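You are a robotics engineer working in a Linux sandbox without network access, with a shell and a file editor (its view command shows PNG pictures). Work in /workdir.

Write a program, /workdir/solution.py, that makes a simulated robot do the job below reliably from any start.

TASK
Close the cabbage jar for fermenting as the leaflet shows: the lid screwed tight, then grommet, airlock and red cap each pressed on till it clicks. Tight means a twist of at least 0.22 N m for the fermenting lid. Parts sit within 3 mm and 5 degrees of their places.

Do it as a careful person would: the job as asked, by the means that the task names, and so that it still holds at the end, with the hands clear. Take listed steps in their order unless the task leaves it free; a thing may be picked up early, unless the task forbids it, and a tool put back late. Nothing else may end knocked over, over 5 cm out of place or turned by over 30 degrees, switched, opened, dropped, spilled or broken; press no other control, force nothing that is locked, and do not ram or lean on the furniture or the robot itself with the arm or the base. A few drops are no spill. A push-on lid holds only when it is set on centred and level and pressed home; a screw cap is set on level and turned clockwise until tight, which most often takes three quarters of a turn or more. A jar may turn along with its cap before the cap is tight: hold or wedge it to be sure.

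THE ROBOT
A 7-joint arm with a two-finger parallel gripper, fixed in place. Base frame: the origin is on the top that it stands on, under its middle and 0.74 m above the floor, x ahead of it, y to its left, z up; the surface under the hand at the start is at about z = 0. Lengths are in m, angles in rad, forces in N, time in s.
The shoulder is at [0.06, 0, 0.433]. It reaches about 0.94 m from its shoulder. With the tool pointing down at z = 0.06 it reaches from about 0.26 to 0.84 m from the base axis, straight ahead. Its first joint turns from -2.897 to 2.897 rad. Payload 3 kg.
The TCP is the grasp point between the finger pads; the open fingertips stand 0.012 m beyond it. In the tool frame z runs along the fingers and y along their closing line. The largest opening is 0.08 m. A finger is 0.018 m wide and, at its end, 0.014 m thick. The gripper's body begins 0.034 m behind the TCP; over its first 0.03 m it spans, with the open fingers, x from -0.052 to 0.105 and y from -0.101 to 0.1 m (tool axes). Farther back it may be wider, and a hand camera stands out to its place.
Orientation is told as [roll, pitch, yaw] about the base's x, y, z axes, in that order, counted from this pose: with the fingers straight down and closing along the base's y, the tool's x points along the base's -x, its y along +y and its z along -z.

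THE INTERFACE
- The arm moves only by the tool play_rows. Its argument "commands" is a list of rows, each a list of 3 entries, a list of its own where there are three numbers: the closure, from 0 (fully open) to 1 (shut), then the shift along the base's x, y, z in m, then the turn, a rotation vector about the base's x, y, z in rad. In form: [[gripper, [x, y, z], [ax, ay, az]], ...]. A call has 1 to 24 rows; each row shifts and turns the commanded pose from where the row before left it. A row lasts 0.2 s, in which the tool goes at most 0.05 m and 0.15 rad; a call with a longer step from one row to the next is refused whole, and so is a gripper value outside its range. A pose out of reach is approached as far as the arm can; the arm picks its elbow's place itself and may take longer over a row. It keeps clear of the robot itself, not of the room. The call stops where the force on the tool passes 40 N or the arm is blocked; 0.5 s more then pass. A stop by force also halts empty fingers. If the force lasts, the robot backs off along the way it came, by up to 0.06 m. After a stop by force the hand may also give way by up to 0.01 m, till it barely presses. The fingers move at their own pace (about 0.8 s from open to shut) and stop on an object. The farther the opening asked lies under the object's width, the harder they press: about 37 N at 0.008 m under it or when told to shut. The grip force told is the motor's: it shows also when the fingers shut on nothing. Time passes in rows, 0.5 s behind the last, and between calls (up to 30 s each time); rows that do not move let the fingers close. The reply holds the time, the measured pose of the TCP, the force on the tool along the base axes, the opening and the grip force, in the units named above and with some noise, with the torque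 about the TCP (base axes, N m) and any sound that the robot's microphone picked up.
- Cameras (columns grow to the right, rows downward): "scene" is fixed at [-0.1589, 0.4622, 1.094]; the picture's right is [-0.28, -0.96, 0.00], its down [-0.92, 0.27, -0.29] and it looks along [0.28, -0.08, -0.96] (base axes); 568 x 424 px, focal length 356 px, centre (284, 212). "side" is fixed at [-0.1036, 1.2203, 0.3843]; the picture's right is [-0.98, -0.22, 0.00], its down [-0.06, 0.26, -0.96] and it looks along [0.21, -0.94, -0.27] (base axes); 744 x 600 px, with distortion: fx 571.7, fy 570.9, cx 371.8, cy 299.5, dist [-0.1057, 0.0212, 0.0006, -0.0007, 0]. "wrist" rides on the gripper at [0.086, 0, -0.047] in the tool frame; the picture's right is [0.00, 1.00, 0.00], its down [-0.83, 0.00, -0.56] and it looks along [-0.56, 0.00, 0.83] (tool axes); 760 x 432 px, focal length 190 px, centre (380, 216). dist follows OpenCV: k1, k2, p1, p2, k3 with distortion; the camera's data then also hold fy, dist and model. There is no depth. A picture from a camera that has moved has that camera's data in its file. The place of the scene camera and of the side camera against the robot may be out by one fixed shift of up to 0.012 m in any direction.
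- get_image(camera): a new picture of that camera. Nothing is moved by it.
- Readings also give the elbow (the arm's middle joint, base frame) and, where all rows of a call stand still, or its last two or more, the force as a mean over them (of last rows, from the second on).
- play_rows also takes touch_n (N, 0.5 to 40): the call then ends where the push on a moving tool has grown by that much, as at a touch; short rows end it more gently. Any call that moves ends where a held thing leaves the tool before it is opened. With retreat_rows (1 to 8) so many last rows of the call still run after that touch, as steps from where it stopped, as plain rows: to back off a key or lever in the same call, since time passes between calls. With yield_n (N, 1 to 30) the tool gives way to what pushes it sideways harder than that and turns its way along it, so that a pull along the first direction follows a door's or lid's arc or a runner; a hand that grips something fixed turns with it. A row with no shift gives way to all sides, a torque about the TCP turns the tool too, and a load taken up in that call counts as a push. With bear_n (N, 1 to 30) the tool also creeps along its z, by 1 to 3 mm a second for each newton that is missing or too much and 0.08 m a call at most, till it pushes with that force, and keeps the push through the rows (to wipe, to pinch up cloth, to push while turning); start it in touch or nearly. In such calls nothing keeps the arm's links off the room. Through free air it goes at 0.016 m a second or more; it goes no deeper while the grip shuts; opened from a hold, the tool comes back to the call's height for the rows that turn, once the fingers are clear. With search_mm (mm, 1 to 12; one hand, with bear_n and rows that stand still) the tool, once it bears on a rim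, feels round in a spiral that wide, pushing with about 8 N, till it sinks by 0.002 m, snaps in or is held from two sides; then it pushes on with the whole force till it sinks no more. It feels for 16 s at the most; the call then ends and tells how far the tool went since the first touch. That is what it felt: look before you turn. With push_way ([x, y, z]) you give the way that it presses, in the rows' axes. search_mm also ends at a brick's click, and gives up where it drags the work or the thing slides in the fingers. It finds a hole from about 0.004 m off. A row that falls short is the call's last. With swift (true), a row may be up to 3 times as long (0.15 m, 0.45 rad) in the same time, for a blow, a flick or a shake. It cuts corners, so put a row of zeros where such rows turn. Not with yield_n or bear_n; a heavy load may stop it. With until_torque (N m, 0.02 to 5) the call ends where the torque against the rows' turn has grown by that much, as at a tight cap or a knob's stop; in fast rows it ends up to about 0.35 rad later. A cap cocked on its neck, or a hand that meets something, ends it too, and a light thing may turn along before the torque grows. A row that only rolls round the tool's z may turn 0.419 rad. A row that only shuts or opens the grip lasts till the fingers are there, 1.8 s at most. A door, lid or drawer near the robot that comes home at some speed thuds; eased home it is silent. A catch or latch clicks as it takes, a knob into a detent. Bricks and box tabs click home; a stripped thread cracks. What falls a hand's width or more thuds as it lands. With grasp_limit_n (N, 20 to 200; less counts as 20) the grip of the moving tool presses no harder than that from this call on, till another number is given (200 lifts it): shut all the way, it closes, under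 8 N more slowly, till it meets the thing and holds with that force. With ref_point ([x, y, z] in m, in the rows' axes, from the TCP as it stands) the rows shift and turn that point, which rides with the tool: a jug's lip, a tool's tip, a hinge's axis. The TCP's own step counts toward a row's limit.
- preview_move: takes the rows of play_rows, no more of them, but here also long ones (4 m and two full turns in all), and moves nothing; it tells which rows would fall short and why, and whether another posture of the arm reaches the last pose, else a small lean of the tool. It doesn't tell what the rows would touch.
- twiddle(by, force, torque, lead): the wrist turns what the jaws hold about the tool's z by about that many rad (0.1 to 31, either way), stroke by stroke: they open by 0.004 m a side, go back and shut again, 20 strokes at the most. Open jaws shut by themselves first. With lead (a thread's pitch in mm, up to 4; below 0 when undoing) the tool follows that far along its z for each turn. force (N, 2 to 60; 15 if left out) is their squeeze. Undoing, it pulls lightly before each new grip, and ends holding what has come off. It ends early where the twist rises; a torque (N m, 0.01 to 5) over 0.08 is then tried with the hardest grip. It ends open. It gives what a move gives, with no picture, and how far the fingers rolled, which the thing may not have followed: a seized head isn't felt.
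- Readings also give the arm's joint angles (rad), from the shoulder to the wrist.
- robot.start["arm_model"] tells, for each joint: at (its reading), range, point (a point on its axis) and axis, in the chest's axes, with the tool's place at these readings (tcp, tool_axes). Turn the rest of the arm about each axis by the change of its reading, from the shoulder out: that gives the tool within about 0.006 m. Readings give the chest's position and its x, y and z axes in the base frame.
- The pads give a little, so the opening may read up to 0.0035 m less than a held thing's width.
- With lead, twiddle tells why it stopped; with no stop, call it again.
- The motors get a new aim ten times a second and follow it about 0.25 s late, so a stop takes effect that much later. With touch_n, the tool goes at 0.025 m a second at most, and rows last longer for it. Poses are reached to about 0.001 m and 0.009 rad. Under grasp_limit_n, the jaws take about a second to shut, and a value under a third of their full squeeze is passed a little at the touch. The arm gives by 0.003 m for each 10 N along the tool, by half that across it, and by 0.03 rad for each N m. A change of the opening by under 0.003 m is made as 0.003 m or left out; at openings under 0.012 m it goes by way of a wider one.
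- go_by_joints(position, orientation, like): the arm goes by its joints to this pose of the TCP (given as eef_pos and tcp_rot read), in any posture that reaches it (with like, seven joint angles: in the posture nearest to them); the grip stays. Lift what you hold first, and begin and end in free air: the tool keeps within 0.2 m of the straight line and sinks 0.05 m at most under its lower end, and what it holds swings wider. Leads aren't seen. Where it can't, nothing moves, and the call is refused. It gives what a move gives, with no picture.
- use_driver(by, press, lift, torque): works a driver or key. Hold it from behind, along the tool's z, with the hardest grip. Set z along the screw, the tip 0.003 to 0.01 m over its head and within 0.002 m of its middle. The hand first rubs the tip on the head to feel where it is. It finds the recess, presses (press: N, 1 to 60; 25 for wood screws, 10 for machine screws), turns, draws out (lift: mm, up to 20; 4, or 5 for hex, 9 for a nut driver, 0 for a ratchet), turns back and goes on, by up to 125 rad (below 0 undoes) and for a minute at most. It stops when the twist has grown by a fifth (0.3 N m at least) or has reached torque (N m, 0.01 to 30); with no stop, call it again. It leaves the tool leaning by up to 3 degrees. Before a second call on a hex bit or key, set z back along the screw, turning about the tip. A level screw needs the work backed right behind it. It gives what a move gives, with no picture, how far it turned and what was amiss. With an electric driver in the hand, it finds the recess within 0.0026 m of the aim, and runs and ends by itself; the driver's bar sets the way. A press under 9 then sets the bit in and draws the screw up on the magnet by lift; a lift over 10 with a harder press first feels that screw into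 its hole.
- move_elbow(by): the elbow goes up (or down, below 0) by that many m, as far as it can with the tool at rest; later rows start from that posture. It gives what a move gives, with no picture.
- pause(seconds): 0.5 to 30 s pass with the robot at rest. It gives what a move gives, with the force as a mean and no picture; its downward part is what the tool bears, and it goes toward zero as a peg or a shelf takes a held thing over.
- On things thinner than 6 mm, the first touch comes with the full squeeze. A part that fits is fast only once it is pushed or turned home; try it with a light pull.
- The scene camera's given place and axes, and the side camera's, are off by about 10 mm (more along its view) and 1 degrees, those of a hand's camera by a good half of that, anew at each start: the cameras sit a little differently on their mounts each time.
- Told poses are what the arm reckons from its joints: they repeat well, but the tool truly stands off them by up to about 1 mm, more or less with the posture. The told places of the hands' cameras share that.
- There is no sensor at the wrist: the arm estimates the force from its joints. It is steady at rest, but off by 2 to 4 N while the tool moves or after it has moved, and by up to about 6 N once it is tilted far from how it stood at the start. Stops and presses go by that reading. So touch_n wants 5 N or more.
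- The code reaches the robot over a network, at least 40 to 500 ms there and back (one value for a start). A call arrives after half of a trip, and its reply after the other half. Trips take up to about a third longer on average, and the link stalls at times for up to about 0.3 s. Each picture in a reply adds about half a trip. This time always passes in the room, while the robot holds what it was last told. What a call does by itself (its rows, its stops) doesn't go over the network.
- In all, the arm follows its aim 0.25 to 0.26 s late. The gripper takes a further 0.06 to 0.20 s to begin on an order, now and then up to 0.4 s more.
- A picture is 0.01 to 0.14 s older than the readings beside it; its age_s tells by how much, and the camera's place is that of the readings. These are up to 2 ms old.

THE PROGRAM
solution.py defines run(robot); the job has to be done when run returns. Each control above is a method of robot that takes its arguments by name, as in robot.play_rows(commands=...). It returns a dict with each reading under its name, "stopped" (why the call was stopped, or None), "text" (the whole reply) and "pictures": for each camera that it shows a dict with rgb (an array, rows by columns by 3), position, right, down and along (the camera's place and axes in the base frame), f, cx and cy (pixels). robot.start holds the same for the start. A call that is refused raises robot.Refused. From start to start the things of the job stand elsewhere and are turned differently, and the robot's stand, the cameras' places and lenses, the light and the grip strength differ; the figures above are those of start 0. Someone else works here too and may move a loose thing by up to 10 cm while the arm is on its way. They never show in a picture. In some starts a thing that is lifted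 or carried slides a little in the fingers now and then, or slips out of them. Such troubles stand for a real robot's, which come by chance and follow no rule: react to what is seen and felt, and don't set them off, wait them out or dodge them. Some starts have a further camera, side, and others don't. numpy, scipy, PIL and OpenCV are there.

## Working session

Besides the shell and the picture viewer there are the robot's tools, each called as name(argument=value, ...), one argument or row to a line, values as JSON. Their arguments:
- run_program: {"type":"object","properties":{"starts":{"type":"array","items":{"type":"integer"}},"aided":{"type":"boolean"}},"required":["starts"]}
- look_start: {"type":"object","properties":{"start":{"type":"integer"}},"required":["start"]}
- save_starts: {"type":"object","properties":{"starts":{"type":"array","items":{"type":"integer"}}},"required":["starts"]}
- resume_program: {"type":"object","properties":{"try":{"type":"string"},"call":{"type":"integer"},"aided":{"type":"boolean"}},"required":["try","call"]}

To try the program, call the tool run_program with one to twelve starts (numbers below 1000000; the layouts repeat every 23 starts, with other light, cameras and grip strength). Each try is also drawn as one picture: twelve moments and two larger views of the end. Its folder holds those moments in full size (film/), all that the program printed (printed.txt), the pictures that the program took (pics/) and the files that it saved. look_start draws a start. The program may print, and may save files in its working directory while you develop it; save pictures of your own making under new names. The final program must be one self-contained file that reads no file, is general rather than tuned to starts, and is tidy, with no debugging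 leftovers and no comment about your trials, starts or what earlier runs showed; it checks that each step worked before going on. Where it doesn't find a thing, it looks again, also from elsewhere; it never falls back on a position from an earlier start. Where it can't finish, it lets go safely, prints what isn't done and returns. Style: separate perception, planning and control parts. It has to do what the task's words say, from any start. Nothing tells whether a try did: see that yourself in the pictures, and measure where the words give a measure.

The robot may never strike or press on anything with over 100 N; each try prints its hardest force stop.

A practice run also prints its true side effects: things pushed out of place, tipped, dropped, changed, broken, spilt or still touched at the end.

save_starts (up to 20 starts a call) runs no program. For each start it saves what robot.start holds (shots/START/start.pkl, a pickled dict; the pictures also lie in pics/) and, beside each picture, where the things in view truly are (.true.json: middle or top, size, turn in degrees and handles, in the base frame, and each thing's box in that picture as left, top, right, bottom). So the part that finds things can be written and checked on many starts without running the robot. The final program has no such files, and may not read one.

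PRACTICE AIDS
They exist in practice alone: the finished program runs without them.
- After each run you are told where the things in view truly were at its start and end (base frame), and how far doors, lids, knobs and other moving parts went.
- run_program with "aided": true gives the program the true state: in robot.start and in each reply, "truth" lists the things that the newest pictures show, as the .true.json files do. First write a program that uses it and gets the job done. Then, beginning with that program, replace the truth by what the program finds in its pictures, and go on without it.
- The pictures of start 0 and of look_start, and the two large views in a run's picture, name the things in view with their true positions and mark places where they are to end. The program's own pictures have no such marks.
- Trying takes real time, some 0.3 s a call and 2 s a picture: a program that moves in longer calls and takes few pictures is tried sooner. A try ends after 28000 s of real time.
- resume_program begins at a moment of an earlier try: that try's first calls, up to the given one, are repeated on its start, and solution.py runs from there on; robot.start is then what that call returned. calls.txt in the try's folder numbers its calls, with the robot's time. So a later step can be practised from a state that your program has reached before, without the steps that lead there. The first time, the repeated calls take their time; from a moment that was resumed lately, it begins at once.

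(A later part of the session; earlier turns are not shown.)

```bash
cd /workdir; cat src/c_kin.py src/c_plan.py src/c_tasks.py src/c_views.py
```

```text
# =============================================================================
# Planning
# =============================================================================

class Kinematics:
    """The arm's chain of joints and a cover of spheres for its links."""

    def __init__(self, start):
        model = start["arm_model"]
        chest = pose(start["chest position"], Rotation.from_matrix(np.array(start["chest axes"]).T).as_matrix())
        self.reference = np.array(model["at"])
        self.low, self.high = np.array(model["range"]).T
        self.points = transform(chest, model["point"])
        self.axes = unit(np.array(model["axis"]) @ chest[:3, :3].T)
        self.tool = chest @ pose(model["tcp"], Rotation.from_matrix(np.array(model["tool_axes"]).T).as_matrix())
        self.shoulder = self.points[0]
        self.cross = np.array([np.cross(np.eye(3), axis) for axis in self.axes])
        self.cover = self._cover_links()

    def _cover_links(self):
        """Spheres (link, centre, radius) around elbow, forearm and wrist."""
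        elbow, wrist, tcp = self.points[3], self.points[4], self.tool[:3, 3]
        across_elbow, forearm, across_wrist, along_tool = self.axes[3:]
        spheres = [(3, elbow + s * across_elbow, 0.065) for s in (-0.05, 0.05)]
        spheres += [(4, wrist - s * forearm, 0.062) for s in (0.22, 0.28, 0.34)]
        spheres += [(4, wrist - s * forearm + 0.08 * across_wrist, 0.048) for s in (0, 0.05, 0.10, 0.15)]
        spheres += [(5, wrist + s * across_wrist, 0.055) for s in (0, 0.04)]
        spheres += [(5, tcp - s * along_tool, 0.052) for s in (0.17, 0.21, 0.25)]
        links, centres, radii = zip(*spheres)
        return np.array(links), np.array(centres), np.array(radii)

    def links(self, joints):
        """For each row of joint angles, how each link has moved from the reference posture."""
        change = np.atleast_2d(joints) - self.reference
        sine, versine = np.sin(change)[..., None, None], 1 - np.cos(change)[..., None, None]
        steps = np.tile(np.eye(4), change.shape + (1, 1))
        steps[..., :3, :3] += sine * self.cross + versine * (self.cross @ self.cross)
        steps[..., :3, 3] = self.points - np.einsum("njab,jb->nja", steps[..., :3, :3], self.points)
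        for joint in range(1, 7):
            steps[:, joint] = steps[:, joint - 1] @ steps[:, joint]
        return steps

    def forward(self, joints):
        return self.links(joints)[:, 6] @ self.tool

    def link_spheres(self, joints):
        index, centres, radii = self.cover
        moved = self.links(joints)[:, index]
        return np.einsum("nsab,sb->nsa", moved[..., :3, :3], centres) + moved[..., :3, 3], radii

    def solve(self, goals, seeds, rounds=40, settle=0.0, upright=True):
        """Joint angles for many tool poses at once, and how far each one misses (m).

        With settle, the arm's spare freedom keeps it off its limits and, if upright, its elbow up.
        """
        goals = np.reshape(goals, (-1, 4, 4))
        low, high = self.low + 0.03, self.high - 0.03
        joints = np.clip(np.broadcast_to(seeds, (len(goals), 7)), low, high)
        for round_ in range(rounds + 1):
            links = self.links(joints)
            tools = links[:, 6] @ self.tool
            turn = rotation_vector(goals[:, :3, :3] @ tools[:, :3, :3].transpose(0, 2, 1))
            error = np.c_[goals[:, :3, 3] - tools[:, :3, 3], 0.25 * turn]
            miss = np.linalg.norm(error, axis=1)
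            if round_ == rounds or (not settle and miss.max() < 1e-5):
                return joints, miss
            axes = np.einsum("njab,jb->nja", links[..., :3, :3], self.axes)
            points = np.einsum("njab,jb->nja", links[..., :3, :3], self.points) + links[..., :3, 3]
            jacobian = np.concatenate([np.cross(axes, tools[:, None, :3, 3] - points), 0.25 * axes], 2)
            wish = np.zeros_like(joints)
            if settle and round_ < rounds - 6:
                if upright:
                    wish[:, 2] = -joints[:, 2]
                    wish[:, 4] = -0.2 * joints[:, 4]
                wish += 3 * (np.maximum(low + 0.25 - joints, 0) - np.maximum(joints - high + 0.25, 0))
                wish *= settle
            step = self._step(jacobian, error, wish, miss)
            free = ~(((joints <= low) & (step < 0)) | ((joints >= high) & (step > 0)))
            if not free.all():
                step = self._step(jacobian * free[..., None], error, wish * free, miss)
            step *= np.minimum(1, 0.4 / np.maximum(np.abs(step).max(1, keepdims=True), 1e-9))
            joints = np.clip(joints + step, low, high)

    @staticmethod
    def _step(jacobian, error, wish, miss):
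        damping = (1e-5 + 0.03 * miss)[:, None, None] * np.eye(6)
        rest = error - np.einsum("nje,nj->ne", jacobian, wish)
        weights = np.linalg.solve(jacobian.transpose(0, 2, 1) @ jacobian + damping, rest[..., None])
        return wish + (jacobian @ weights)[..., 0]

    def natural(self, goals):
        """Elbow-up joint angles for many tool poses, and how far each one misses."""
        goals = np.reshape(goals, (-1, 4, 4))
        wrists = goals[:, :3, 3] - 0.2 * goals[:, :3, 2] - self.shoulder
        seeds = np.tile([0.0, 0.3, 0.0, 2.1, 0.0, 0.74, 0.0], (len(goals), 1))
        seeds[:, 0] = np.arctan2(wrists[:, 1], wrists[:, 0])
        seeded = self.forward(seeds)
        for seed, start, goal in zip(seeds, seeded, goals):
            left = (turn_onto(start[:3, 2], goal[:3, 2]) @ start[:3, :3]).T @ goal[:3, :3]
            middle = (self.low[6] + self.high[6]) / 2
            seed[6] = middle + (np.arctan2(left[1, 0], left[0, 0]) - middle + np.pi) % (2 * np.pi) - np.pi
        return self.solve(goals, seeds, settle=0.3)

    def slack(self, joints):
        """How far the joint nearest to a limit is from it."""
        return np.minimum(joints - self.low, self.high - joints).min(-1)


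def hand_spheres():
    """Rows of x, y, z, radius that cover the gripper's body, the camera and the flange."""
    spheres = [(x, y, -0.044, 0.010) for x in (-0.011, 0.011) for y in np.linspace(-0.093, 0.093, 13)]
    spheres += [(0, y, -0.070, 0.030) for y in np.linspace(-0.074, 0.074, 7)]
    spheres += [(x, y, -0.092, 0.018) for x in (-0.015, 0.015) for y in np.linspace(-0.087, 0.087, 7)]
    spheres += [(-0.042, y, z, 0.013) for y in (-0.011, 0.011) for z in (-0.054, -0.077)]
    spheres += [(0.092, 0, -0.057, 0.020), (0.068, 0, -0.073, 0.012), (0.047, 0, -0.085, 0.012)]
    spheres += [(0, y, -0.122, 0.026) for y in (-0.076, 0.076)] + [(0, 0, -0.125, 0.048)]
    return np.array(spheres)


def finger_spheres(openings):
    """For each opening, rows of x, y, z, radius that cover both fingers."""
    spheres = [(x, 0.007, z, 0.007) for x in (-0.003, 0.003) for z in (0.005, -0.005)]
    spheres += [(0, 0.014, -0.017, 0.012), (0, 0.017, -0.028, 0.012)]
    spheres += [(x, y, 0.011, 0.001) for x in (-0.008, 0.008) for y in (0.001, 0.013)]
    finger = spheres + np.reshape(openings, (-1, 1, 1)) * (0, 0.5, 0, 0)
    return np.hstack([finger, finger * (1, -1, 1, 1)])


def part_spheres(name):
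    """Small spheres along the rims of a round part, in its own axes."""
    spheres = []
    for _, outer, bottom, top in TUBES[name]:
        size = min(0.004, (top - bottom) / 2)
        for height in np.linspace(bottom + size, top - size, 1 + int((top - bottom) / 0.012)):
            ring = circle(outer - size, height, int(np.clip(outer / 0.003, 4, 24)))
            spheres.append(np.c_[ring, np.full(len(ring), size)])
    return np.vstack(spheres)


@dataclass(eq=False)
class Move:
    """A tool pose to work at, entered straight down from `rise` above it."""
    tool: np.ndarray
    opening: float
    rise: float = 0.0
    cost: float = 0.0
    hold: object = None
    entry_joints: np.ndarray = None

    @property
    def entry(self):
        return shifted(self.tool, UP * self.rise)


class Planner:
    """Finds postures and paths that keep clear of the things on the table and of the stand."""

    LEAST_ROOM = 0.003
    TRANSIT_ROOM = 0.025
    # Changes of the seven joints that lead from the usual posture to one with the wrist swung round.
    SWINGS = [(0, 0, 0, 0, roll, 0.6, -roll) for roll in (-2.6, -1.8, 1.8, 2.6)]

    def __init__(self, kinematics, things):
        self.arm = kinematics
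        self.things = things
        self.body = hand_spheres()

    def supposing(self, thing):
        """A planner for the same table with one thing placed anew."""
        return Planner(self.arm, {**self.things, thing.name: thing})

    def distance(self, points, skip=()):
        things = [thing for name, thing in self.things.items() if name not in skip]
        return np.min([stand_distance(points)] + [thing_distance(points, thing) for thing in things], axis=0)

    def _sweep(self, tools, spheres, skip=(), table_weight=1.0):
        centres = spheres[..., :3] @ tools[:, :3, :3].transpose(0, 2, 1) + tools[:, None, :3, 3]
        shoulder = np.linalg.norm(centres - self.arm.shoulder, axis=-1) - SHOULDER_RADIUS
        around = np.minimum(self.distance(centres, skip), shoulder) - spheres[..., 3]
        return np.minimum(around, table_weight * (centres[..., 2] - spheres[..., 3])).min(1)

    def _tool_room(self, tools, openings, touching=()):
        """Free room around the hand. At work, the fingers may come near the table and what they touch."""
        fingers = self._sweep(tools, finger_spheres(openings), touching, 4.0 if touching else 1.0)
        return np.minimum(self._sweep(tools, self.body, table_weight=1.5), fingers * (2 if touching else 1))

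    def _link_room(self, joints):
        centres, radii = self.arm.link_spheres(joints)
        return (np.minimum(self.distance(centres), centres[..., 2]) - radii).min(1)

    def _transit_room(self, joints, opening, held):
        tools = self.arm.forward(joints)
        room = np.minimum(self._tool_room(tools, opening), self._link_room(joints))
        if held is None:
            return room
        load = part_spheres(held.name)
        load[:, :3] = transform(held.pose, load[:, :3])
        return np.minimum(room, self._sweep(tools, load))

    def rank(self, moves, touching=(), swing=False):
        """The moves that the arm can make, the cheapest first, each with its posture."""
        moves, room = np.array(moves, object), np.full(len(moves), np.inf)
        for share in (0, 0.25, 0.5, 1):
            if len(moves):
                tools = np.array([shifted(move.tool, UP * share * move.rise) for move in moves])
                room = np.minimum(room, self._tool_room(tools, [move.opening for move in moves], touching))
                moves, room = moves[room >= self.LEAST_ROOM], room[room >= self.LEAST_ROOM]
        if not len(moves):
            return []
        tools = [move.tool for move in moves]
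        usual, miss = self.arm.natural(tools)
        ranked = self._feasible(moves, room, usual, miss)
        for change in self.SWINGS if swing else ():
            joints, miss = self.arm.solve(tools, usual + change, settle=0.1, upright=False)
            ranked += self._feasible(moves, room, joints, miss, surcharge=1.0)
        return sorted(ranked, key=lambda move: move.cost)

    def _feasible(self, moves, room, joints, miss, surcharge=0.0):
        raised, raised_miss = self.arm.solve([move.entry for move in moves], joints, rounds=15)
        room = np.minimum(room, np.minimum(self._link_room(joints), self._link_room(raised)) - 0.005)
        slack = np.minimum(self.arm.slack(joints), self.arm.slack(raised))
        stretch = np.maximum(1.0 - np.minimum(joints[:, 3], raised[:, 3]), 0)
        costs = (3 * np.maximum(1 - room / 0.018, 0) ** 2 + 2 * np.maximum(1 - slack / 0.25, 0) ** 2 + 3 * stretch
                 + 0.3 * np.abs(joints[:, 2]) + 0.15 * np.abs(joints[:, 4]) + surcharge)
        good = ((np.maximum(miss, raised_miss) < 3e-4) & (room >= self.LEAST_ROOM) & (slack > 0.045)
                & (np.abs(raised - joints).max(1) < 0.7))
        return [replace(move, cost=move.cost + cost, entry_joints=posture)
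                for move, cost, posture in zip(moves[good], costs[good], raised[good])]

    def route(self, start, goal, opening, held=None):
        """Postures that lead from one posture to another with room to spare, or None."""
        ends = np.array([start, goal])
        end_room = self._transit_room(ends, opening, held)
        end_room = np.minimum(0.7 * end_room, end_room - 0.001)

        def clear(a, b):
            postures = np.linspace(a, b, 4 + int(np.abs(b - a).max() / 0.025))
            away = np.linalg.norm(postures[:, None] - ends, axis=2)
            wanted = np.minimum((end_room + 0.035 * away).min(1), self.TRANSIT_ROOM)
            return all((self._transit_room(postures[i::4], opening, held) >= wanted[i::4]).all() for i in range(4))

        tools = self.arm.forward(ends)
        outward = (tools[:, :3, 3] - self.arm.shoulder) * (1, 1, 0)
        for pull, height in product((0, 0.5, 1), np.arange(0.08, 0.5, 0.04)):
            steps = pull * (EASY_REACH * unit(outward) - outward) + np.outer((height - tools[:, 2, 3]).clip(0), UP)
            raised = self.arm.solve([shifted(tool, step) for tool, step in zip(tools, steps)], ends)[0]
            path = [start, *raised[np.linalg.norm(steps, axis=1) > 0.002], goal]
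            if all(clear(a, b) for a, b in pairwise(path)):
                return path[1:]
        return self._explore(start, goal, clear)

    def _explore(self, start, goal, clear):
        """Grows a tree of clear paths from each end until the two meet."""
        random = np.random.default_rng(0)
        trees = [[[start]], [[goal]]]
        for round_ in range(400):
            grown, other = trees[round_ % 2], trees[1 - round_ % 2]
            aim = start + random.uniform() * (goal - start) + random.normal((0, -0.3, 0, -0.3, 0, 0, 0), 0.5)
            aim = aim.clip(self.arm.low + 0.1, self.arm.high - 0.1)
            branch = min(grown, key=lambda path: np.linalg.norm(path[-1] - aim))
            tip = branch[-1] + (aim - branch[-1]) * min(1, 0.6 / np.linalg.norm(aim - branch[-1]))
            if clear(branch[-1], tip):
                grown.append(branch + [tip])
                across = min(other, key=lambda path: np.linalg.norm(path[-1] - tip))
                if clear(tip, across[-1]):
                    path = grown[-1] + across[::-1]
                    return path[-2::-1] if round_ % 2 else path[1:]
        return None


@dataclass(frozen=True)
class Handling:
    """How a part is handled."""
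    width: float         # across the grip
    squeeze: float       # how far the jaws are asked to go under that; soft and thin parts are held gently
    tips: float          # height of the fingertips over the part's lower end
    let_go: float        # height of that end over the table when it is let go on the jar
    pressing: float = 0  # opening with which the fingertips press it home


HANDLING = {
    "follower": Handling(0.0155, 0.02, 0.025, 0.092),
    "weight": Handling(0.040, 0.02, 0.017, 0.0975),
    "gasket": Handling(0.007, 0.02, -0.005, 0.156),
    "lid": Handling(0.038, 0.02, 0.025, 0.140),
    "grommet": Handling(0.025, 0.004, 0.009, 0.163, pressing=0.012),
    "airlock": Handling(0.036, 0.003, 0.056, 0.163, pressing=0.022),
    "bell": Handling(0.021, 0.003, 0.026, 0.215),
    "cap": Handling(0.042, 0.003, 0.003, 0.233, pressing=0.014),
}
GASKET_MIDLINE = 0.0685
FINGERTIP, HALF_FINGER = 0.012, 0.009
SPARE, NARROW_SPARE = 0.020, 0.012
PICK_RISE = 0.07
EASY_COST, DETOUR_COST = 2.0, 1.0


def leaning_tool(position, azimuth, lean=0.0):
    """The tool pointing down, its camera behind it when facing the azimuth; lean swings the fingers forward."""
    return pose(position, rotation(UP * azimuth) @ rotation([0, -lean, 0]) @ TOOL_DOWN)


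@dataclass(eq=False)
class Hold:
    """A way to hold a part: the tool's pose in the part's axes and the width between the pads."""
    tool: np.ndarray
    width: float


def holds_from_above(name, leans):
    """Holds on an upright part by its sides, or on the gasket by its wall."""
    holds = {}
    for lean in np.radians(leans):
        height = HANDLING[name].tips + 0.006 * np.cos(lean) + HALF_FINGER * abs(np.sin(lean))
        for side in (-GASKET_MIDLINE, GASKET_MIDLINE) if name == "gasket" else (0,):
            tool = leaning_tool([0, side, height], 0, lean) @ pose(UP * (0.006 - FINGERTIP))
            holds[Hold(tool, HANDLING[name].width)] = 2 * abs(lean)
    return holds


def holds_across(name, leans, shares, depth, skew=0.0):
    """Holds across a lying part, with the fingertips so deep beyond its axis."""
    width = HANDLING[name].width / np.cos(skew) + 2 * HALF_FINGER * abs(np.tan(skew))
    return {Hold(pose(UP * share * length_of(name), rotation([skew, 0, 0]))
                 @ leaning_tool((0, 0, 0), 0, side * lean) @ pose(UP * (depth - FINGERTIP)), width): 2 * abs(skew)
            for lean in np.radians(leans) for share in shares for side in (-1, 1)}


def holds_lengthwise():
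    """Holds on the lying airlock by the two ends of its cup, above the stem."""
    _, _, bottom, top = TUBES["airlock"][1]
    return {Hold(pose([-0.020, 0, (bottom + top) / 2], [[0, 0, 1], [side, 0, 0], [0, side, 0]]), top - bottom): 0.5
            for side in (-1, 1)}


def working_holds(thing):
    """Holds, each with a cost, that are exact enough to put a part on the jar."""
    if stands_upright(thing):
        return holds_from_above(thing.name, [0, -8, 8, -15, 15, -25, 25, -35, 35, -45, 45])
    depth = min(FINGERTIP, 0.6 * radius_of(thing.name))
    return holds_across(thing.name, [40, 50, 60, 70, 80, 90], [0.64, 0.74, 0.84], depth)


def fetching_holds(thing):
    """Holds, each with a cost, that only serve to fetch a part from an awkward place."""
    if stands_upright(thing):
        return holds_from_above(thing.name, range(-55, 56, 5))
    holds = holds_lengthwise() if thing.name == "airlock" else {}
    for skew in np.radians([0, -15, 15, -30, 30]):
        holds |= holds_across(thing.name, [45, 60, 75, 90, 105, 120, 135], [0.45, 0.64, 0.82], 0.005, skew)
    return holds


def moves_with(holds, place, rise, spare=SPARE):
    """Moves at which a held part has a given place, turned any way about its axis."""
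    moves = []
    for angle in np.radians(np.arange(0, 360, 10)):
        turned = spun(place, angle)
        for hold, cost in holds.items():
            tool = turned @ hold.tool
            if tool[2, 2] < 0.2 and abs(tool[2, 1]) < 0.4:
                moves.append(Move(tool, min(hold.width + spare, 0.08), rise, cost + 3 * abs(tool[2, 1]), hold))
    return moves


def rest_height(name):
    """Where a part rests on the jar before it is screwed or pressed on."""
    return HANDLING[name].let_go if HANDLING[name].let_go < SEAT[name] + 0.01 else SEAT[name]


def stacked_before(name):
    return ["jar"] + ORDER[:ORDER.index(name)]


def place_on_jar(things, name, height):
    """A part upright at a height over the jar; the weight goes by the follower's post."""
    x, y, _ = things["follower" if name == "weight" else "jar"].foot
    return Thing(name, pose([x, y, height]))


def plan_settings(planner, name, holds):
    """Ranked moves that bring a held part to its place on the jar."""
    stack = stacked_before(name)
    placed = place_on_jar(planner.things, name, HANDLING[name].let_go)
    top = max(SEAT.get(below, 0) + length_of(below) for below in stack)
    moves = moves_with(holds, placed.pose, max(top + 0.022 - placed.foot[2], 0.025))
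    return planner.supposing(placed).rank(moves, stack + [name])


def onward_costs(planner, thing):
    """What the setting on the jar costs with each working hold that allows one."""
    return {move.hold: move.cost for move in reversed(plan_settings(planner, thing.name, working_holds(thing)))}


def plan_grips(planner, thing):
    """Ranked grips on a part, and whether they lead straight to the jar rather than to a free spot."""
    direct = planner.rank(moves_with(onward_costs(planner, thing), thing.pose, PICK_RISE), [thing.name])
    if direct and direct[0].cost < EASY_COST:
        return direct, True
    moves = moves_with(fetching_holds(thing), thing.pose, PICK_RISE, NARROW_SPARE)
    fetching = planner.rank(moves, [thing.name])
    if not fetching or fetching[0].cost > 2 * EASY_COST:
        fetching = planner.rank(moves, [thing.name], swing=True)
    if direct and (not fetching or direct[0].cost < fetching[0].cost + DETOUR_COST):
        return direct, True
    return fetching, False


def free_spots(planner, thing, known_table):
    """Roomy points in easy reach, between points that are known to be on the table."""
    outline = cv2.convexHull(np.array(known_table)[:, :2].astype(np.float32))
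    points = Grid((0.3, 0), 0.6, 0.02).points(0).reshape(-1, 3)
    points = points[[cv2.pointPolygonTest(outline, (float(x), float(y)), False) > 0 for x, y, _ in points]]
    low = planner.distance(points + UP * 0.01) - np.hypot(*(hull_of(thing) - thing.middle)[:, :2].T).max()
    reach = np.linalg.norm((points - planner.arm.shoulder)[:, :2], axis=1)
    high = planner.distance(points + UP * 0.1)
    worth = np.minimum(low, 0.04) + np.minimum(high, 0.14) - 0.25 * np.abs(reach - EASY_REACH)
    spots = []
    for index in np.argsort(-worth):
        if low[index] > 0.012 and all(np.linalg.norm(points[index] - spot) > 0.06 for spot in spots):
            spots.append(points[index])
    return spots[:8]


def plan_set_down(planner, thing, hold, known_table):
    """Ranked moves that set a fetched part down, just as it rested, where it is easily taken anew."""
    onward, found = onward_costs(planner, thing), []
    level = 0.0 if thing.name == "gasket" or stands_upright(thing) else thing.foot[2]
    centred = shifted(thing.pose, UP * level - thing.middle * (1, 1, 0) - UP * thing.foot[2])
    for spot in free_spots(planner, thing, known_table):
        places = [pose(spot, rotation(UP * angle)) @ centred for angle in np.radians(np.arange(0, 360, 20))]
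        moves = [Move(place @ hold.tool, min(hold.width + NARROW_SPARE, 0.08), PICK_RISE) for place in places]
        for move in planner.rank(moves, [thing.name])[:3 if stands_upright(thing) else None]:
            there = Thing(thing.name, move.tool @ inverse(hold.tool))
            regrips = planner.supposing(there).rank(moves_with(onward, there.pose, PICK_RISE), [thing.name])
            found += [replace(move, cost=move.cost + regrip.cost) for regrip in regrips[:1]]
        if found and min(move.cost for move in found) < EASY_COST / 2:
            break
    return sorted(found, key=lambda move: move.cost)


def bearing_of(point):
    return float(np.arctan2(point[1], point[0]))


def plan_view(planner, bearing, reach, height, yaw, lean, opening):
    """Ranked moves to look from about a given place; higher or nearer ones serve where that is not free."""
    places = [(heading(bearing) * (reach + pull * (EASY_REACH - reach)) + UP * (height + higher), 10 * higher + pull)
              for higher in (0, 0.04, 0.08, 0.14) for pull in (0, 0.5, 1)]
    return planner.rank([Move(leaning_tool(place, bearing + np.radians(yaw), np.radians(lean)), opening, cost=cost)
                         for place, cost in places])


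def plan_panorama(planner, first_bearing, opening):
    """Views from high up all round the front of the robot, beginning on the side where the hand is."""
    bearings = np.radians([-80, -40, 0, 40, 80]) * (1 if first_bearing < 0 else -1)
    return [plan_view(planner, bearing, 0.42, 0.42, 0, -22, opening) for bearing in bearings]


def plan_overview(planner, bearing, opening):
    """Views in many directions over the table, which show how the camera sits on the hand."""
    stations = [(0.5, -100, -20), (0.5, -50, 0), (0.55, 0, -30), (0.5, 50, 0), (0.5, 100, -20), (0.42, 0, 10)]
    return [plan_view(planner, bearing, reach, 0.34, yaw, lean, opening) for reach, yaw, lean in stations]


def plan_close_views(planner, point, height, yaws, opening):
    """Views down on a point from several sides."""
    reach = np.clip(np.hypot(*point[:2]), 0.36, 0.7)
    return [plan_view(planner, bearing_of(point), reach, height, yaw, -12, opening) for yaw in yaws]


def moves_over(thing, height, opening):
    """The upright tool on a thing's axis at a height over its lower end, facing every way."""
    return [Move(leaning_tool(thing.foot + thing.axis * height, azimuth), opening, 0.02)
            for azimuth in np.radians(np.arange(0, 360, 10))]


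def plan_press(planner, thing):
    """Ranked moves that set both fingertips on top of a part."""
    moves = moves_over(thing, length_of(thing.name) + FINGERTIP, HANDLING[thing.name].pressing)
    return planner.rank(moves, [thing.name])


def plan_stroke(planner, lid):
    """The move at which a clockwise stroke on the lid begins, and how far it has room to go."""
    handling, step = HANDLING["lid"], np.radians(10)
    moves = planner.rank(moves_over(lid, handling.tips + FINGERTIP, handling.width + NARROW_SPARE), ["lid"])
    moves = sorted((move for move in moves if move.cost < moves[0].cost + 1), key=lambda move: move.entry_joints[6])
    runs = [[move] for move in moves[:1]]
    for before, move in pairwise(moves):
        if np.abs(move.entry_joints - before.entry_joints).max() > 1.5 * step:
            runs.append([])
        runs[-1].append(move)
    longest = max(runs, key=len, default=[])
    steps = min((len(longest) - 1) // 3 * 3, 21)
    return (longest[(len(longest) - 1 - steps) // 2:][:1], steps * step) if steps > 0 else ([], 0.0)
```

```bash
cd /workdir; cat src/d_arm.py src/e_job.py
```

```text
# =============================================================================
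# Control
# =============================================================================

class Setback(Exception):
    """A step did not go as planned; the job looks again and retries it."""


class Slip(Setback):
    """The held part has left the fingers."""


class Arm:
    """Moves the robot and keeps its newest readings."""

    FULL_OPENING = 0.08

    def __init__(self, robot):
        self.robot = robot
        self.reply = robot.start
        self.closure = 1 - robot.start["gripper_width"] / self.FULL_OPENING
        self.clicks = 0

    @property
    def tool(self):
        return pose(self.reply["eef_pos"], Rotation.from_euler("xyz", self.reply["tcp_rot"]).as_matrix() @ TOOL_DOWN)

    @property
    def joints(self):
        return np.array(self.reply["joint angles"])

    @property
    def opening(self):
        return self.reply["gripper_width"]

    def _note(self, reply):
        self.reply = reply
        self.clicks += any(sound in str(reply.get("heard", "")) for sound in ("snap", "click"))
        if "left the tool" in (reply["stopped"] or ""):
            raise Slip("it has slipped out of the fingers")
        return reply["stopped"]

    def play(self, steps, **options):
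        """Plays (shift, turn) steps and tells why they were stopped, if they were."""
        rows = [[float(np.clip(self.closure, 0, 1)), list(map(float, shift)), list(map(float, turn))]
                for shift, turn in steps]
        for first in range(0, len(rows), 24):
            if self._note(self.robot.play_rows(commands=rows[first:first + 24], **options)):
                break
        return self.reply["stopped"]

    def hold(self, rows=1, **options):
        return self.play([(np.zeros(3), np.zeros(3))] * rows, **options)

    def line(self, goal, step=0.01, **options):
        shift, turn = pose_gap(self.tool, goal)
        count = int(max(1, np.ceil(np.linalg.norm(shift) / step), np.ceil(np.linalg.norm(turn) / 0.08)))
        return self.play([(shift / count, turn / count)] * count, **options)

    def settle(self, goal, within=0.0004):
        """Small corrections until the tool stands at the goal."""
        for _ in range(4):
            shift, turn = pose_gap(self.tool, goal)
            if np.linalg.norm(shift) < within and np.linalg.norm(turn) < 0.008:
                return
            if self.line(goal, step=0.006):
                raise Setback("the hand met something")

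    def lift(self, height):
        return self.line(shifted(self.tool, UP * height), step=0.005)

    def ease_off(self, height):
        """Ends a push and rises; after a force stop it sets out once more."""
        goal = shifted(self.tool, UP * height)
        for _ in range(2):
            if not self.line(goal, step=0.005):
                break

    def feel_down(self, goal):
        """Down to a pose, or until the hand feels something; it goes gently over the last stretch."""
        if self.tool[2, 3] - goal[2, 3] > 0.014 and self.line(shifted(goal, UP * 0.010), step=0.003, touch_n=7):
            return True
        return bool(self.line(goal, step=0.001, touch_n=6))

    def screw(self, angle, push, torque):
        """Turns clockwise while pushing down; tells whether the twist rose to the given torque."""
        self.hold(3, bear_n=push / 2)
        self.hold(3, bear_n=push * 0.8)
        count = int(np.ceil(angle / 0.09))
        return "torque" in (self.play([(np.zeros(3), -UP * angle / count)] * count, bear_n=push, until_torque=torque) or "")

    def turn_back(self, goal):
        """Goes to a pose of the upright tool by turning anticlockwise, if need be by more than half a turn."""
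        shift, turn = pose_gap(self.tool, goal)
        turn = turn - 2 * np.pi * unit(turn) * (turn[2] < -1)
        count = int(np.linalg.norm(turn) / 0.14) + 1
        self.play([(shift / count, turn / count)] * count)
        self.settle(goal)

    def swing(self, joints, tool):
        """Goes joint by joint to a posture with the tool at the given pose; tells whether the arm agreed."""
        angles = Rotation.from_matrix(tool[:3, :3] @ TOOL_DOWN).as_euler("xyz")
        try:
            reply = self.robot.go_by_joints(position=tool[:3, 3].tolist(), orientation=angles.tolist(),
                                            like=np.asarray(joints).tolist())
        except self.robot.Refused:
            return False
        if self._note(reply):
            raise Setback(f"the arm was stopped on its way ({reply['stopped']})")
        return True

    def open_to(self, width):
        closure = 1 - np.clip(width, 0, self.FULL_OPENING) / self.FULL_OPENING
        if abs(closure - self.closure) > 0.01:
            self.closure = closure
            self.hold()

    def picture(self):
        """A picture of the hand camera, taken at rest."""
        self.hold(2)
        return self.robot.get_image(camera="wrist")["pictures"]["wrist"]


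# =============================================================================
# The job
# =============================================================================

class Workplace:
    """The arm, its camera and what they have found on the table."""

    def __init__(self, robot):
        self.arm = Arm(robot)
        self.camera = Camera(robot.start["pictures"]["wrist"], self.arm.tool)
        self.things = {}
        self.planner = Planner(Kinematics(robot.start), self.things)
        self.known_table = []
        self.held = None

    @property
    def load(self):
        """The held part where it is now."""
        return Thing(self.held.name, self.arm.tool @ self.held.pose)

    def release(self):
        """Books the held part as resting where it is now."""
        if self.held:
            self.things[self.held.name], self.held = self.load, None

    def go(self, moves):
        """Travels to the entry of the best move that the arm agrees to, and returns that move."""
        for move in (moves[index] for index in (0, 1, 3, 7, 15, 31) if index < len(moves)):
            if self.held is None:
                self.arm.open_to(move.opening)
            path = self.planner.route(self.arm.joints, move.entry_joints, self.arm.opening, self.held)
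            if path and all(self._follow(posture) for posture in path):
                self.arm.settle(move.entry, within=0.001)
                return move
        raise Setback("the arm finds no way there")

    def _follow(self, posture):
        hops = int(np.ceil(np.abs(posture - self.arm.joints).max() - 0.003))
        return all(self.arm.swing(joints, self.planner.arm.forward(joints)[0])
                   for joints in np.linspace(self.arm.joints, posture, hops + 1)[1:])

    def look(self):
        return View(self.camera, self.arm.picture(), self.arm.opening)

    def look_from(self, stations):
        """A view from each station that the arm gets to."""
        views = []
        for moves in filter(None, stations):
            try:
                self.go(moves)
                views.append(self.look())
            except Slip:
                raise
            except Setback:
                continue
        if not views:
            raise Setback("the arm gets to no place to look from")
        return views

    def look_at(self, point, height, yaws):
        return self.look_from(plan_close_views(self.planner, point, height, yaws, 0.08))

    def measure(self, views, things, freedom, reach=0.005):
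        """Fits things, which move as one, to the views; also tells how well the best of them is confirmed."""
        names = [thing.name for thing in things] + ["wall"]
        around = list(self.things.values()) + ([self.load] if self.held else [])
        fitted, confirmed = fit(views, things, freedom, [t for t in around if t.name not in names], reach, jointly=True)
        return fitted, np.fmax.reduce(confirmed)

    def survey(self):
        """Finds everything on the table, looking from further places until nothing is missing."""
        views = self.look_from(plan_panorama(self.planner, bearing_of(self.arm.tool[:3, 3]), 0.08))
        self.things.update(sketch_table(views))
        bearing = bearing_of(sum((thing.foot for thing in self.things.values() if thing.name in TUBES), heading(0) / 100))
        for aside in (0, -0.6, 0.6):
            views += self.look_from(plan_overview(self.planner, bearing + aside, 0.08))
            if calibrate(views):
                found = read_table(views)
                self.things.clear()
                self.things.update(found)
                if found.keys() >= LOOKS.keys():
                    break
        missing = [name for name in TUBES if name not in self.things or self.things[name].doubt]
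        if missing:
            raise Setback(f"not found: {', '.join(missing)}")
        self.known_table = [thing.foot for thing in self.things.values() if thing.name != "wall"]


class Job:
    """Puts the parts on the jar one by one, and retries a step that went wrong."""

    ATTEMPTS = 6

    def __init__(self, robot):
        self.place = Workplace(robot)
        self.arm, self.things, self.planner = self.place.arm, self.place.things, self.place.planner
        self.done = []
        self.hold_width = 0.0
        self.clicks_before = 0

    def assemble(self, name):
        for _ in range(self.ATTEMPTS):
            try:
                if not self.is_in_place(name):
                    self.fetch(name)
                    self.set_on_jar(name)
                    self.inspect(name)
                if name == "lid":
                    self.screw_lid()
                elif HANDLING[name].pressing:
                    self.press_home(name)
                foot = self.things["follower" if name in INSIDE else "jar"].foot
                self.things[name] = Thing(name, pose([*foot[:2], SEAT[name]]))
                self.done.append(name)
                return
            except Setback as setback:
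                print(f"{name}: {setback}; looking again")
                self.recover(name, setback)
        raise Setback(f"the {name} did not get to its place")

    def is_in_place(self, name):
        """Whether a part was last seen level and centred on the jar, and low enough."""
        thing = self.things.get(name)
        if thing is None:
            return False
        aside = np.linalg.norm((thing.foot - place_on_jar(self.things, name, 0).foot)[:2])
        return aside < 0.005 and tilt_of(thing.pose) < 0.14 and SEAT[name] - 0.004 < thing.foot[2] < rest_height(name) + 0.004

    # --- taking a part ---

    def fetch(self, name):
        """Gets a part into the hand in a hold that suits the jar, by way of a free spot if need be."""
        for _ in range(3):
            if self.place.held:
                return
            if name not in self.things:
                raise Setback("it is not in sight")
            grips, direct = plan_grips(self.planner, self.things[name])
            rested = self.take(name, grips)
            if not direct:
                self.set_down(rested)
        if not self.place.held:
            raise Setback("no hold on it suits the jar")

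    def take(self, name, grips):
        """Grips a part and lifts it; returns the part as it rested."""
        move = self.place.go(grips)
        grip = inverse(self.things[name].pose) @ move.tool
        goal = self.confirm_rest(name).pose @ grip
        self.arm.settle(shifted(goal, UP * move.rise), within=0.001)
        if self.arm.line(goal, step=0.004, touch_n=8):
            raise Setback("the hand met something on its way down")
        self.arm.settle(self.confirm_rest(name).pose @ grip)
        self.arm.open_to(min(move.hold.width, self.arm.opening) - HANDLING[name].squeeze)
        rested = self.things.pop(name)
        self.place.held = Thing(name, inverse(self.arm.tool) @ rested.pose)
        self.hold_width, self.clicks_before = move.hold.width, self.arm.clicks
        self.check_hold(self.place.look(), freedom_at_rest(rested))
        rested = self.place.load
        if self.arm.lift(move.rise):
            raise Setback("it does not come up")
        return rested

    def confirm_rest(self, name):
        """Measures anew where a part rests, which must be about where it was seen last."""
        before = self.things[name]
        (thing,), confirmed = self.place.measure([self.place.look()], [before], freedom_at_rest(before))
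        if not confirmed > 0.3 or np.linalg.norm(thing.middle - before.middle) > 0.008:
            raise Setback("it is not where it was")
        self.things[name] = thing
        return thing

    def check_hold(self, view, freedom):
        """Measures how the held part sits between the fingers."""
        (load,), confirmed = self.place.measure([view], [self.place.load], freedom, reach=0.006)
        if confirmed < 0.25 or self.arm.opening < 0.5 * HANDLING[load.name].width:
            raise Slip("it is not in the hand")
        self.place.held = Thing(load.name, inverse(self.arm.tool) @ load.pose)

    def set_down(self, rested):
        """Sets the held part on a free spot, as it rested before."""
        hold = Hold(inverse(self.place.held.pose), self.hold_width)
        move = self.place.go(plan_set_down(self.planner, rested, hold, self.place.known_table))
        self.check_hold(self.place.look(), freedom_in_hand(self.arm.tool, self.place.load))
        slid = inverse(hold.tool) - self.place.held.pose
        self.arm.feel_down(shifted(move.tool, UP * ((move.tool @ slid)[2, 3] - 0.002)))
        self.let_go(move.rise)
        self.find_again(rested.name, self.things[rested.name].middle)

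    def let_go(self, rise):
        self.place.release()
        self.arm.open_to(self.arm.opening + NARROW_SPARE)
        self.arm.lift(rise)

    # --- putting it on the jar ---

    def set_on_jar(self, name):
        handling = HANDLING[name]
        for _ in range(3):
            hold = Hold(inverse(self.place.held.pose), self.hold_width)
            move = self.place.go(plan_settings(self.planner, name, {hold: 0.0}))
            self.sight(name)
            if tilt_of(self.place.load.pose) < 0.07:
                break
        self.arm.settle(self.aim(name, handling.let_go + move.rise), within=0.001)
        if self.arm.line(self.aim(name, handling.let_go + move.rise - 0.014), step=0.003, touch_n=7):
            raise Setback("it met something above the jar")
        self.sight(name)
        self.arm.settle(self.aim(name, self.place.load.foot[2]))
        self.lower_onto_jar(name)
        self.let_go(move.rise)

    def lower_onto_jar(self, name):
        """Lowers the held part by touch; if it meets a rim, a light push and then a search guide it in."""
        level = HANDLING[name].let_go
        falls = level > rest_height(name)
        touched = self.arm.feel_down(self.aim(name, level - (0.003 if falls else 0.006)))
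        for search in ({}, {"search_mm": 4}):
            if self.place.load.foot[2] > level + 0.004:
                self.arm.hold(5, bear_n=7, push_way=[0, 0, -1], **search)
        if self.place.load.foot[2] > level + 0.004:
            raise Setback("it caught on an edge")
        if not touched and not falls:
            raise Setback("it found nothing to rest on")
        if touched and falls:
            self.arm.lift(0.003)

    def sight(self, name):
        """Measures the held part and the jar under it in one picture."""
        view = self.place.look()
        self.check_hold(view, freedom_in_hand(self.arm.tool, self.place.load))
        self.confirm_stack([view], name)

    def confirm_stack(self, views, name):
        """Measures anew where the jar stands with what is on it."""
        stack = stacked_before(name)
        marks = [self.things[mark] for mark in ("lid", "grommet", "airlock") if mark in stack] or [self.things["jar"]]
        fitted, confirmed = self.place.measure(views, marks, SLIDING / 4, reach=0.003)
        shift = fitted[0].foot - marks[0].foot
        if confirmed < 0.2 or np.linalg.norm(shift) > 0.006:
            raise Setback("the jar is not where it was")
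        self.shift_stack(stack, shift)

    def shift_stack(self, stack, shift):
        for name in stack:
            self.things[name] = Thing(name, shifted(self.things[name].pose, shift))

    def aim(self, name, height):
        """The tool pose, next to the present one, that has the held part upright over its place."""
        load = self.place.load
        levelled = turn_onto(load.axis, UP) if tilt_of(load.pose) > 0.025 else np.eye(3)
        target = pose(place_on_jar(self.things, name, height).foot, levelled @ load.pose[:3, :3])
        return target @ inverse(self.place.held.pose)

    def inspect(self, name):
        """Checks that a part that was let go has come to rest in its place."""
        self.things[name] = place_on_jar(self.things, name, rest_height(name))
        views = self.look_at_jar(name)
        self.confirm_stack(views, name)
        self.things.pop(name)
        self.find_on_jar(views, name)
        if not self.is_in_place(name):
            raise Setback("it does not sit right")

    def look_at_jar(self, name):
        return self.place.look_at(self.things["jar"].foot, max(rest_height(name) + length_of(name), 0.15) + 0.06, (-60, 60))

    def find_on_jar(self, views, name):
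        thing = find_near(views, place_on_jar(self.things, name, rest_height(name)), self.things.values())
        if thing:
            self.things[name] = thing

    def screw_lid(self):
        """Turns the lid stroke by stroke, pushing the jar onto the table, until it has stopped twice."""
        moves, angle = plan_stroke(self.planner, self.things["lid"])
        move = self.place.go(moves)
        stops, turned = 0, 0.0
        while stops < 2:
            if turned > 8 * np.pi:
                raise Setback("it does not get tight")
            if not self.arm.feel_down(shifted(move.tool, -UP * 0.014)):
                raise Setback("the fingers do not find it")
            foot = self.arm.tool[2, 3] - FINGERTIP - TUBES["lid"][0][3]
            move = replace(move, tool=shifted(move.tool, UP * (self.arm.tool[2, 3] + 0.004 - move.tool[2, 3])))
            self.arm.open_to(0)
            stops = stops + 1 if self.arm.screw(angle, push=24, torque=0.6) else 0
            turned += angle
            self.arm.open_to(move.opening)
            self.arm.ease_off(0.014)
            if stops < 2:
                self.arm.turn_back(shifted(move.tool, UP * 0.004))
        if foot > SEAT["lid"] + 0.0045:
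            raise Setback("it has stopped too high")

    def press_home(self, name):
        """Presses on a part, harder and harder, until it clicks."""
        move = self.place.go(plan_press(self.planner, self.things[name]))
        self.arm.settle(move.entry)
        self.arm.feel_down(shifted(move.tool, -UP * 0.005))
        for force in (10, 16, 22, 27, 30):
            if force < 30 or self.arm.clicks == self.clicks_before:
                self.arm.hold(6, bear_n=force)
        self.arm.ease_off(0.03)
        if self.arm.clicks == self.clicks_before:
            raise Setback("it did not click")

    # --- after a setback ---

    def recover(self, name, setback):
        """Draws the hand back and finds the jar and the part anew."""
        for _ in range(2):
            try:
                if isinstance(setback, Slip):
                    self.place.release()
                near = self.things[name].middle if name in self.things else self.arm.tool[:3, 3]
                if not self.place.held:
                    self.arm.open_to(self.arm.opening + NARROW_SPARE)
                self.arm.ease_off(0.05)
                if np.linalg.norm((near - self.things["jar"].foot)[:2]) < 0.09:
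                    views = self.find_jar_again(name)
                    if not self.place.held:
                        self.things.pop(name, None)
                        self.find_on_jar(views, name)
                        if name in self.things:
                            return
                if not self.place.held:
                    self.find_again(name, near)
                return
            except Setback as further:
                setback = further

    def find_jar_again(self, name):
        """Finds the jar by the plainest thing on it, wherever it has been pushed; returns the views."""
        views = self.look_at_jar(name)
        with suppress(Setback):
            self.confirm_stack(views, name)
            return views
        stack = stacked_before(name)
        mark = self.things[[mark for mark in ("jar", "weight", "gasket", "lid") if mark in stack][-1]]
        others = [thing for thing in self.things.values() if thing.name not in stack + [name]]
        found = find(views, mark.name, Grid(mark.foot, 0.2, 0.003), others, [([pose(UP * mark.foot[2])], SLIDING)])
        if found:
            self.shift_stack(stack, found.foot - mark.foot)
        return views

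    def find_again(self, name, near):
        """Looks for a part around a point, then all over the table."""
        self.things.pop(name, None)
        views = self.place.look_at(near, 0.22, (-80, 0, 80))
        thing = find(views, name, Grid(near, 0.17, 0.002), self.things.values())
        if thing is None:
            views += self.place.look_from(plan_panorama(self.planner, bearing_of(near), 0.08))
            thing = find(views, name, WHOLE_TABLE, self.things.values(), least=0.55)
        if thing:
            self.things[name] = thing

    def withdraw(self):
        """Leaves the hand empty and clear of everything."""
        with suppress(Setback):
            self.arm.lift(0.04)
            self.place.go(plan_view(self.planner, bearing_of(self.arm.tool[:3, 3]), 0.4, 0.38, 0, 0, 0.08))


def run(robot):
    job = Job(robot)
    try:
        job.place.survey()
        for name in ORDER:
            job.assemble(name)
        print("The jar is closed.")
    except Setback as setback:
        print(f"Stopped: {setback}. Not done: {', '.join(name for name in ORDER if name not in job.done)}.")
    job.withdraw()
```

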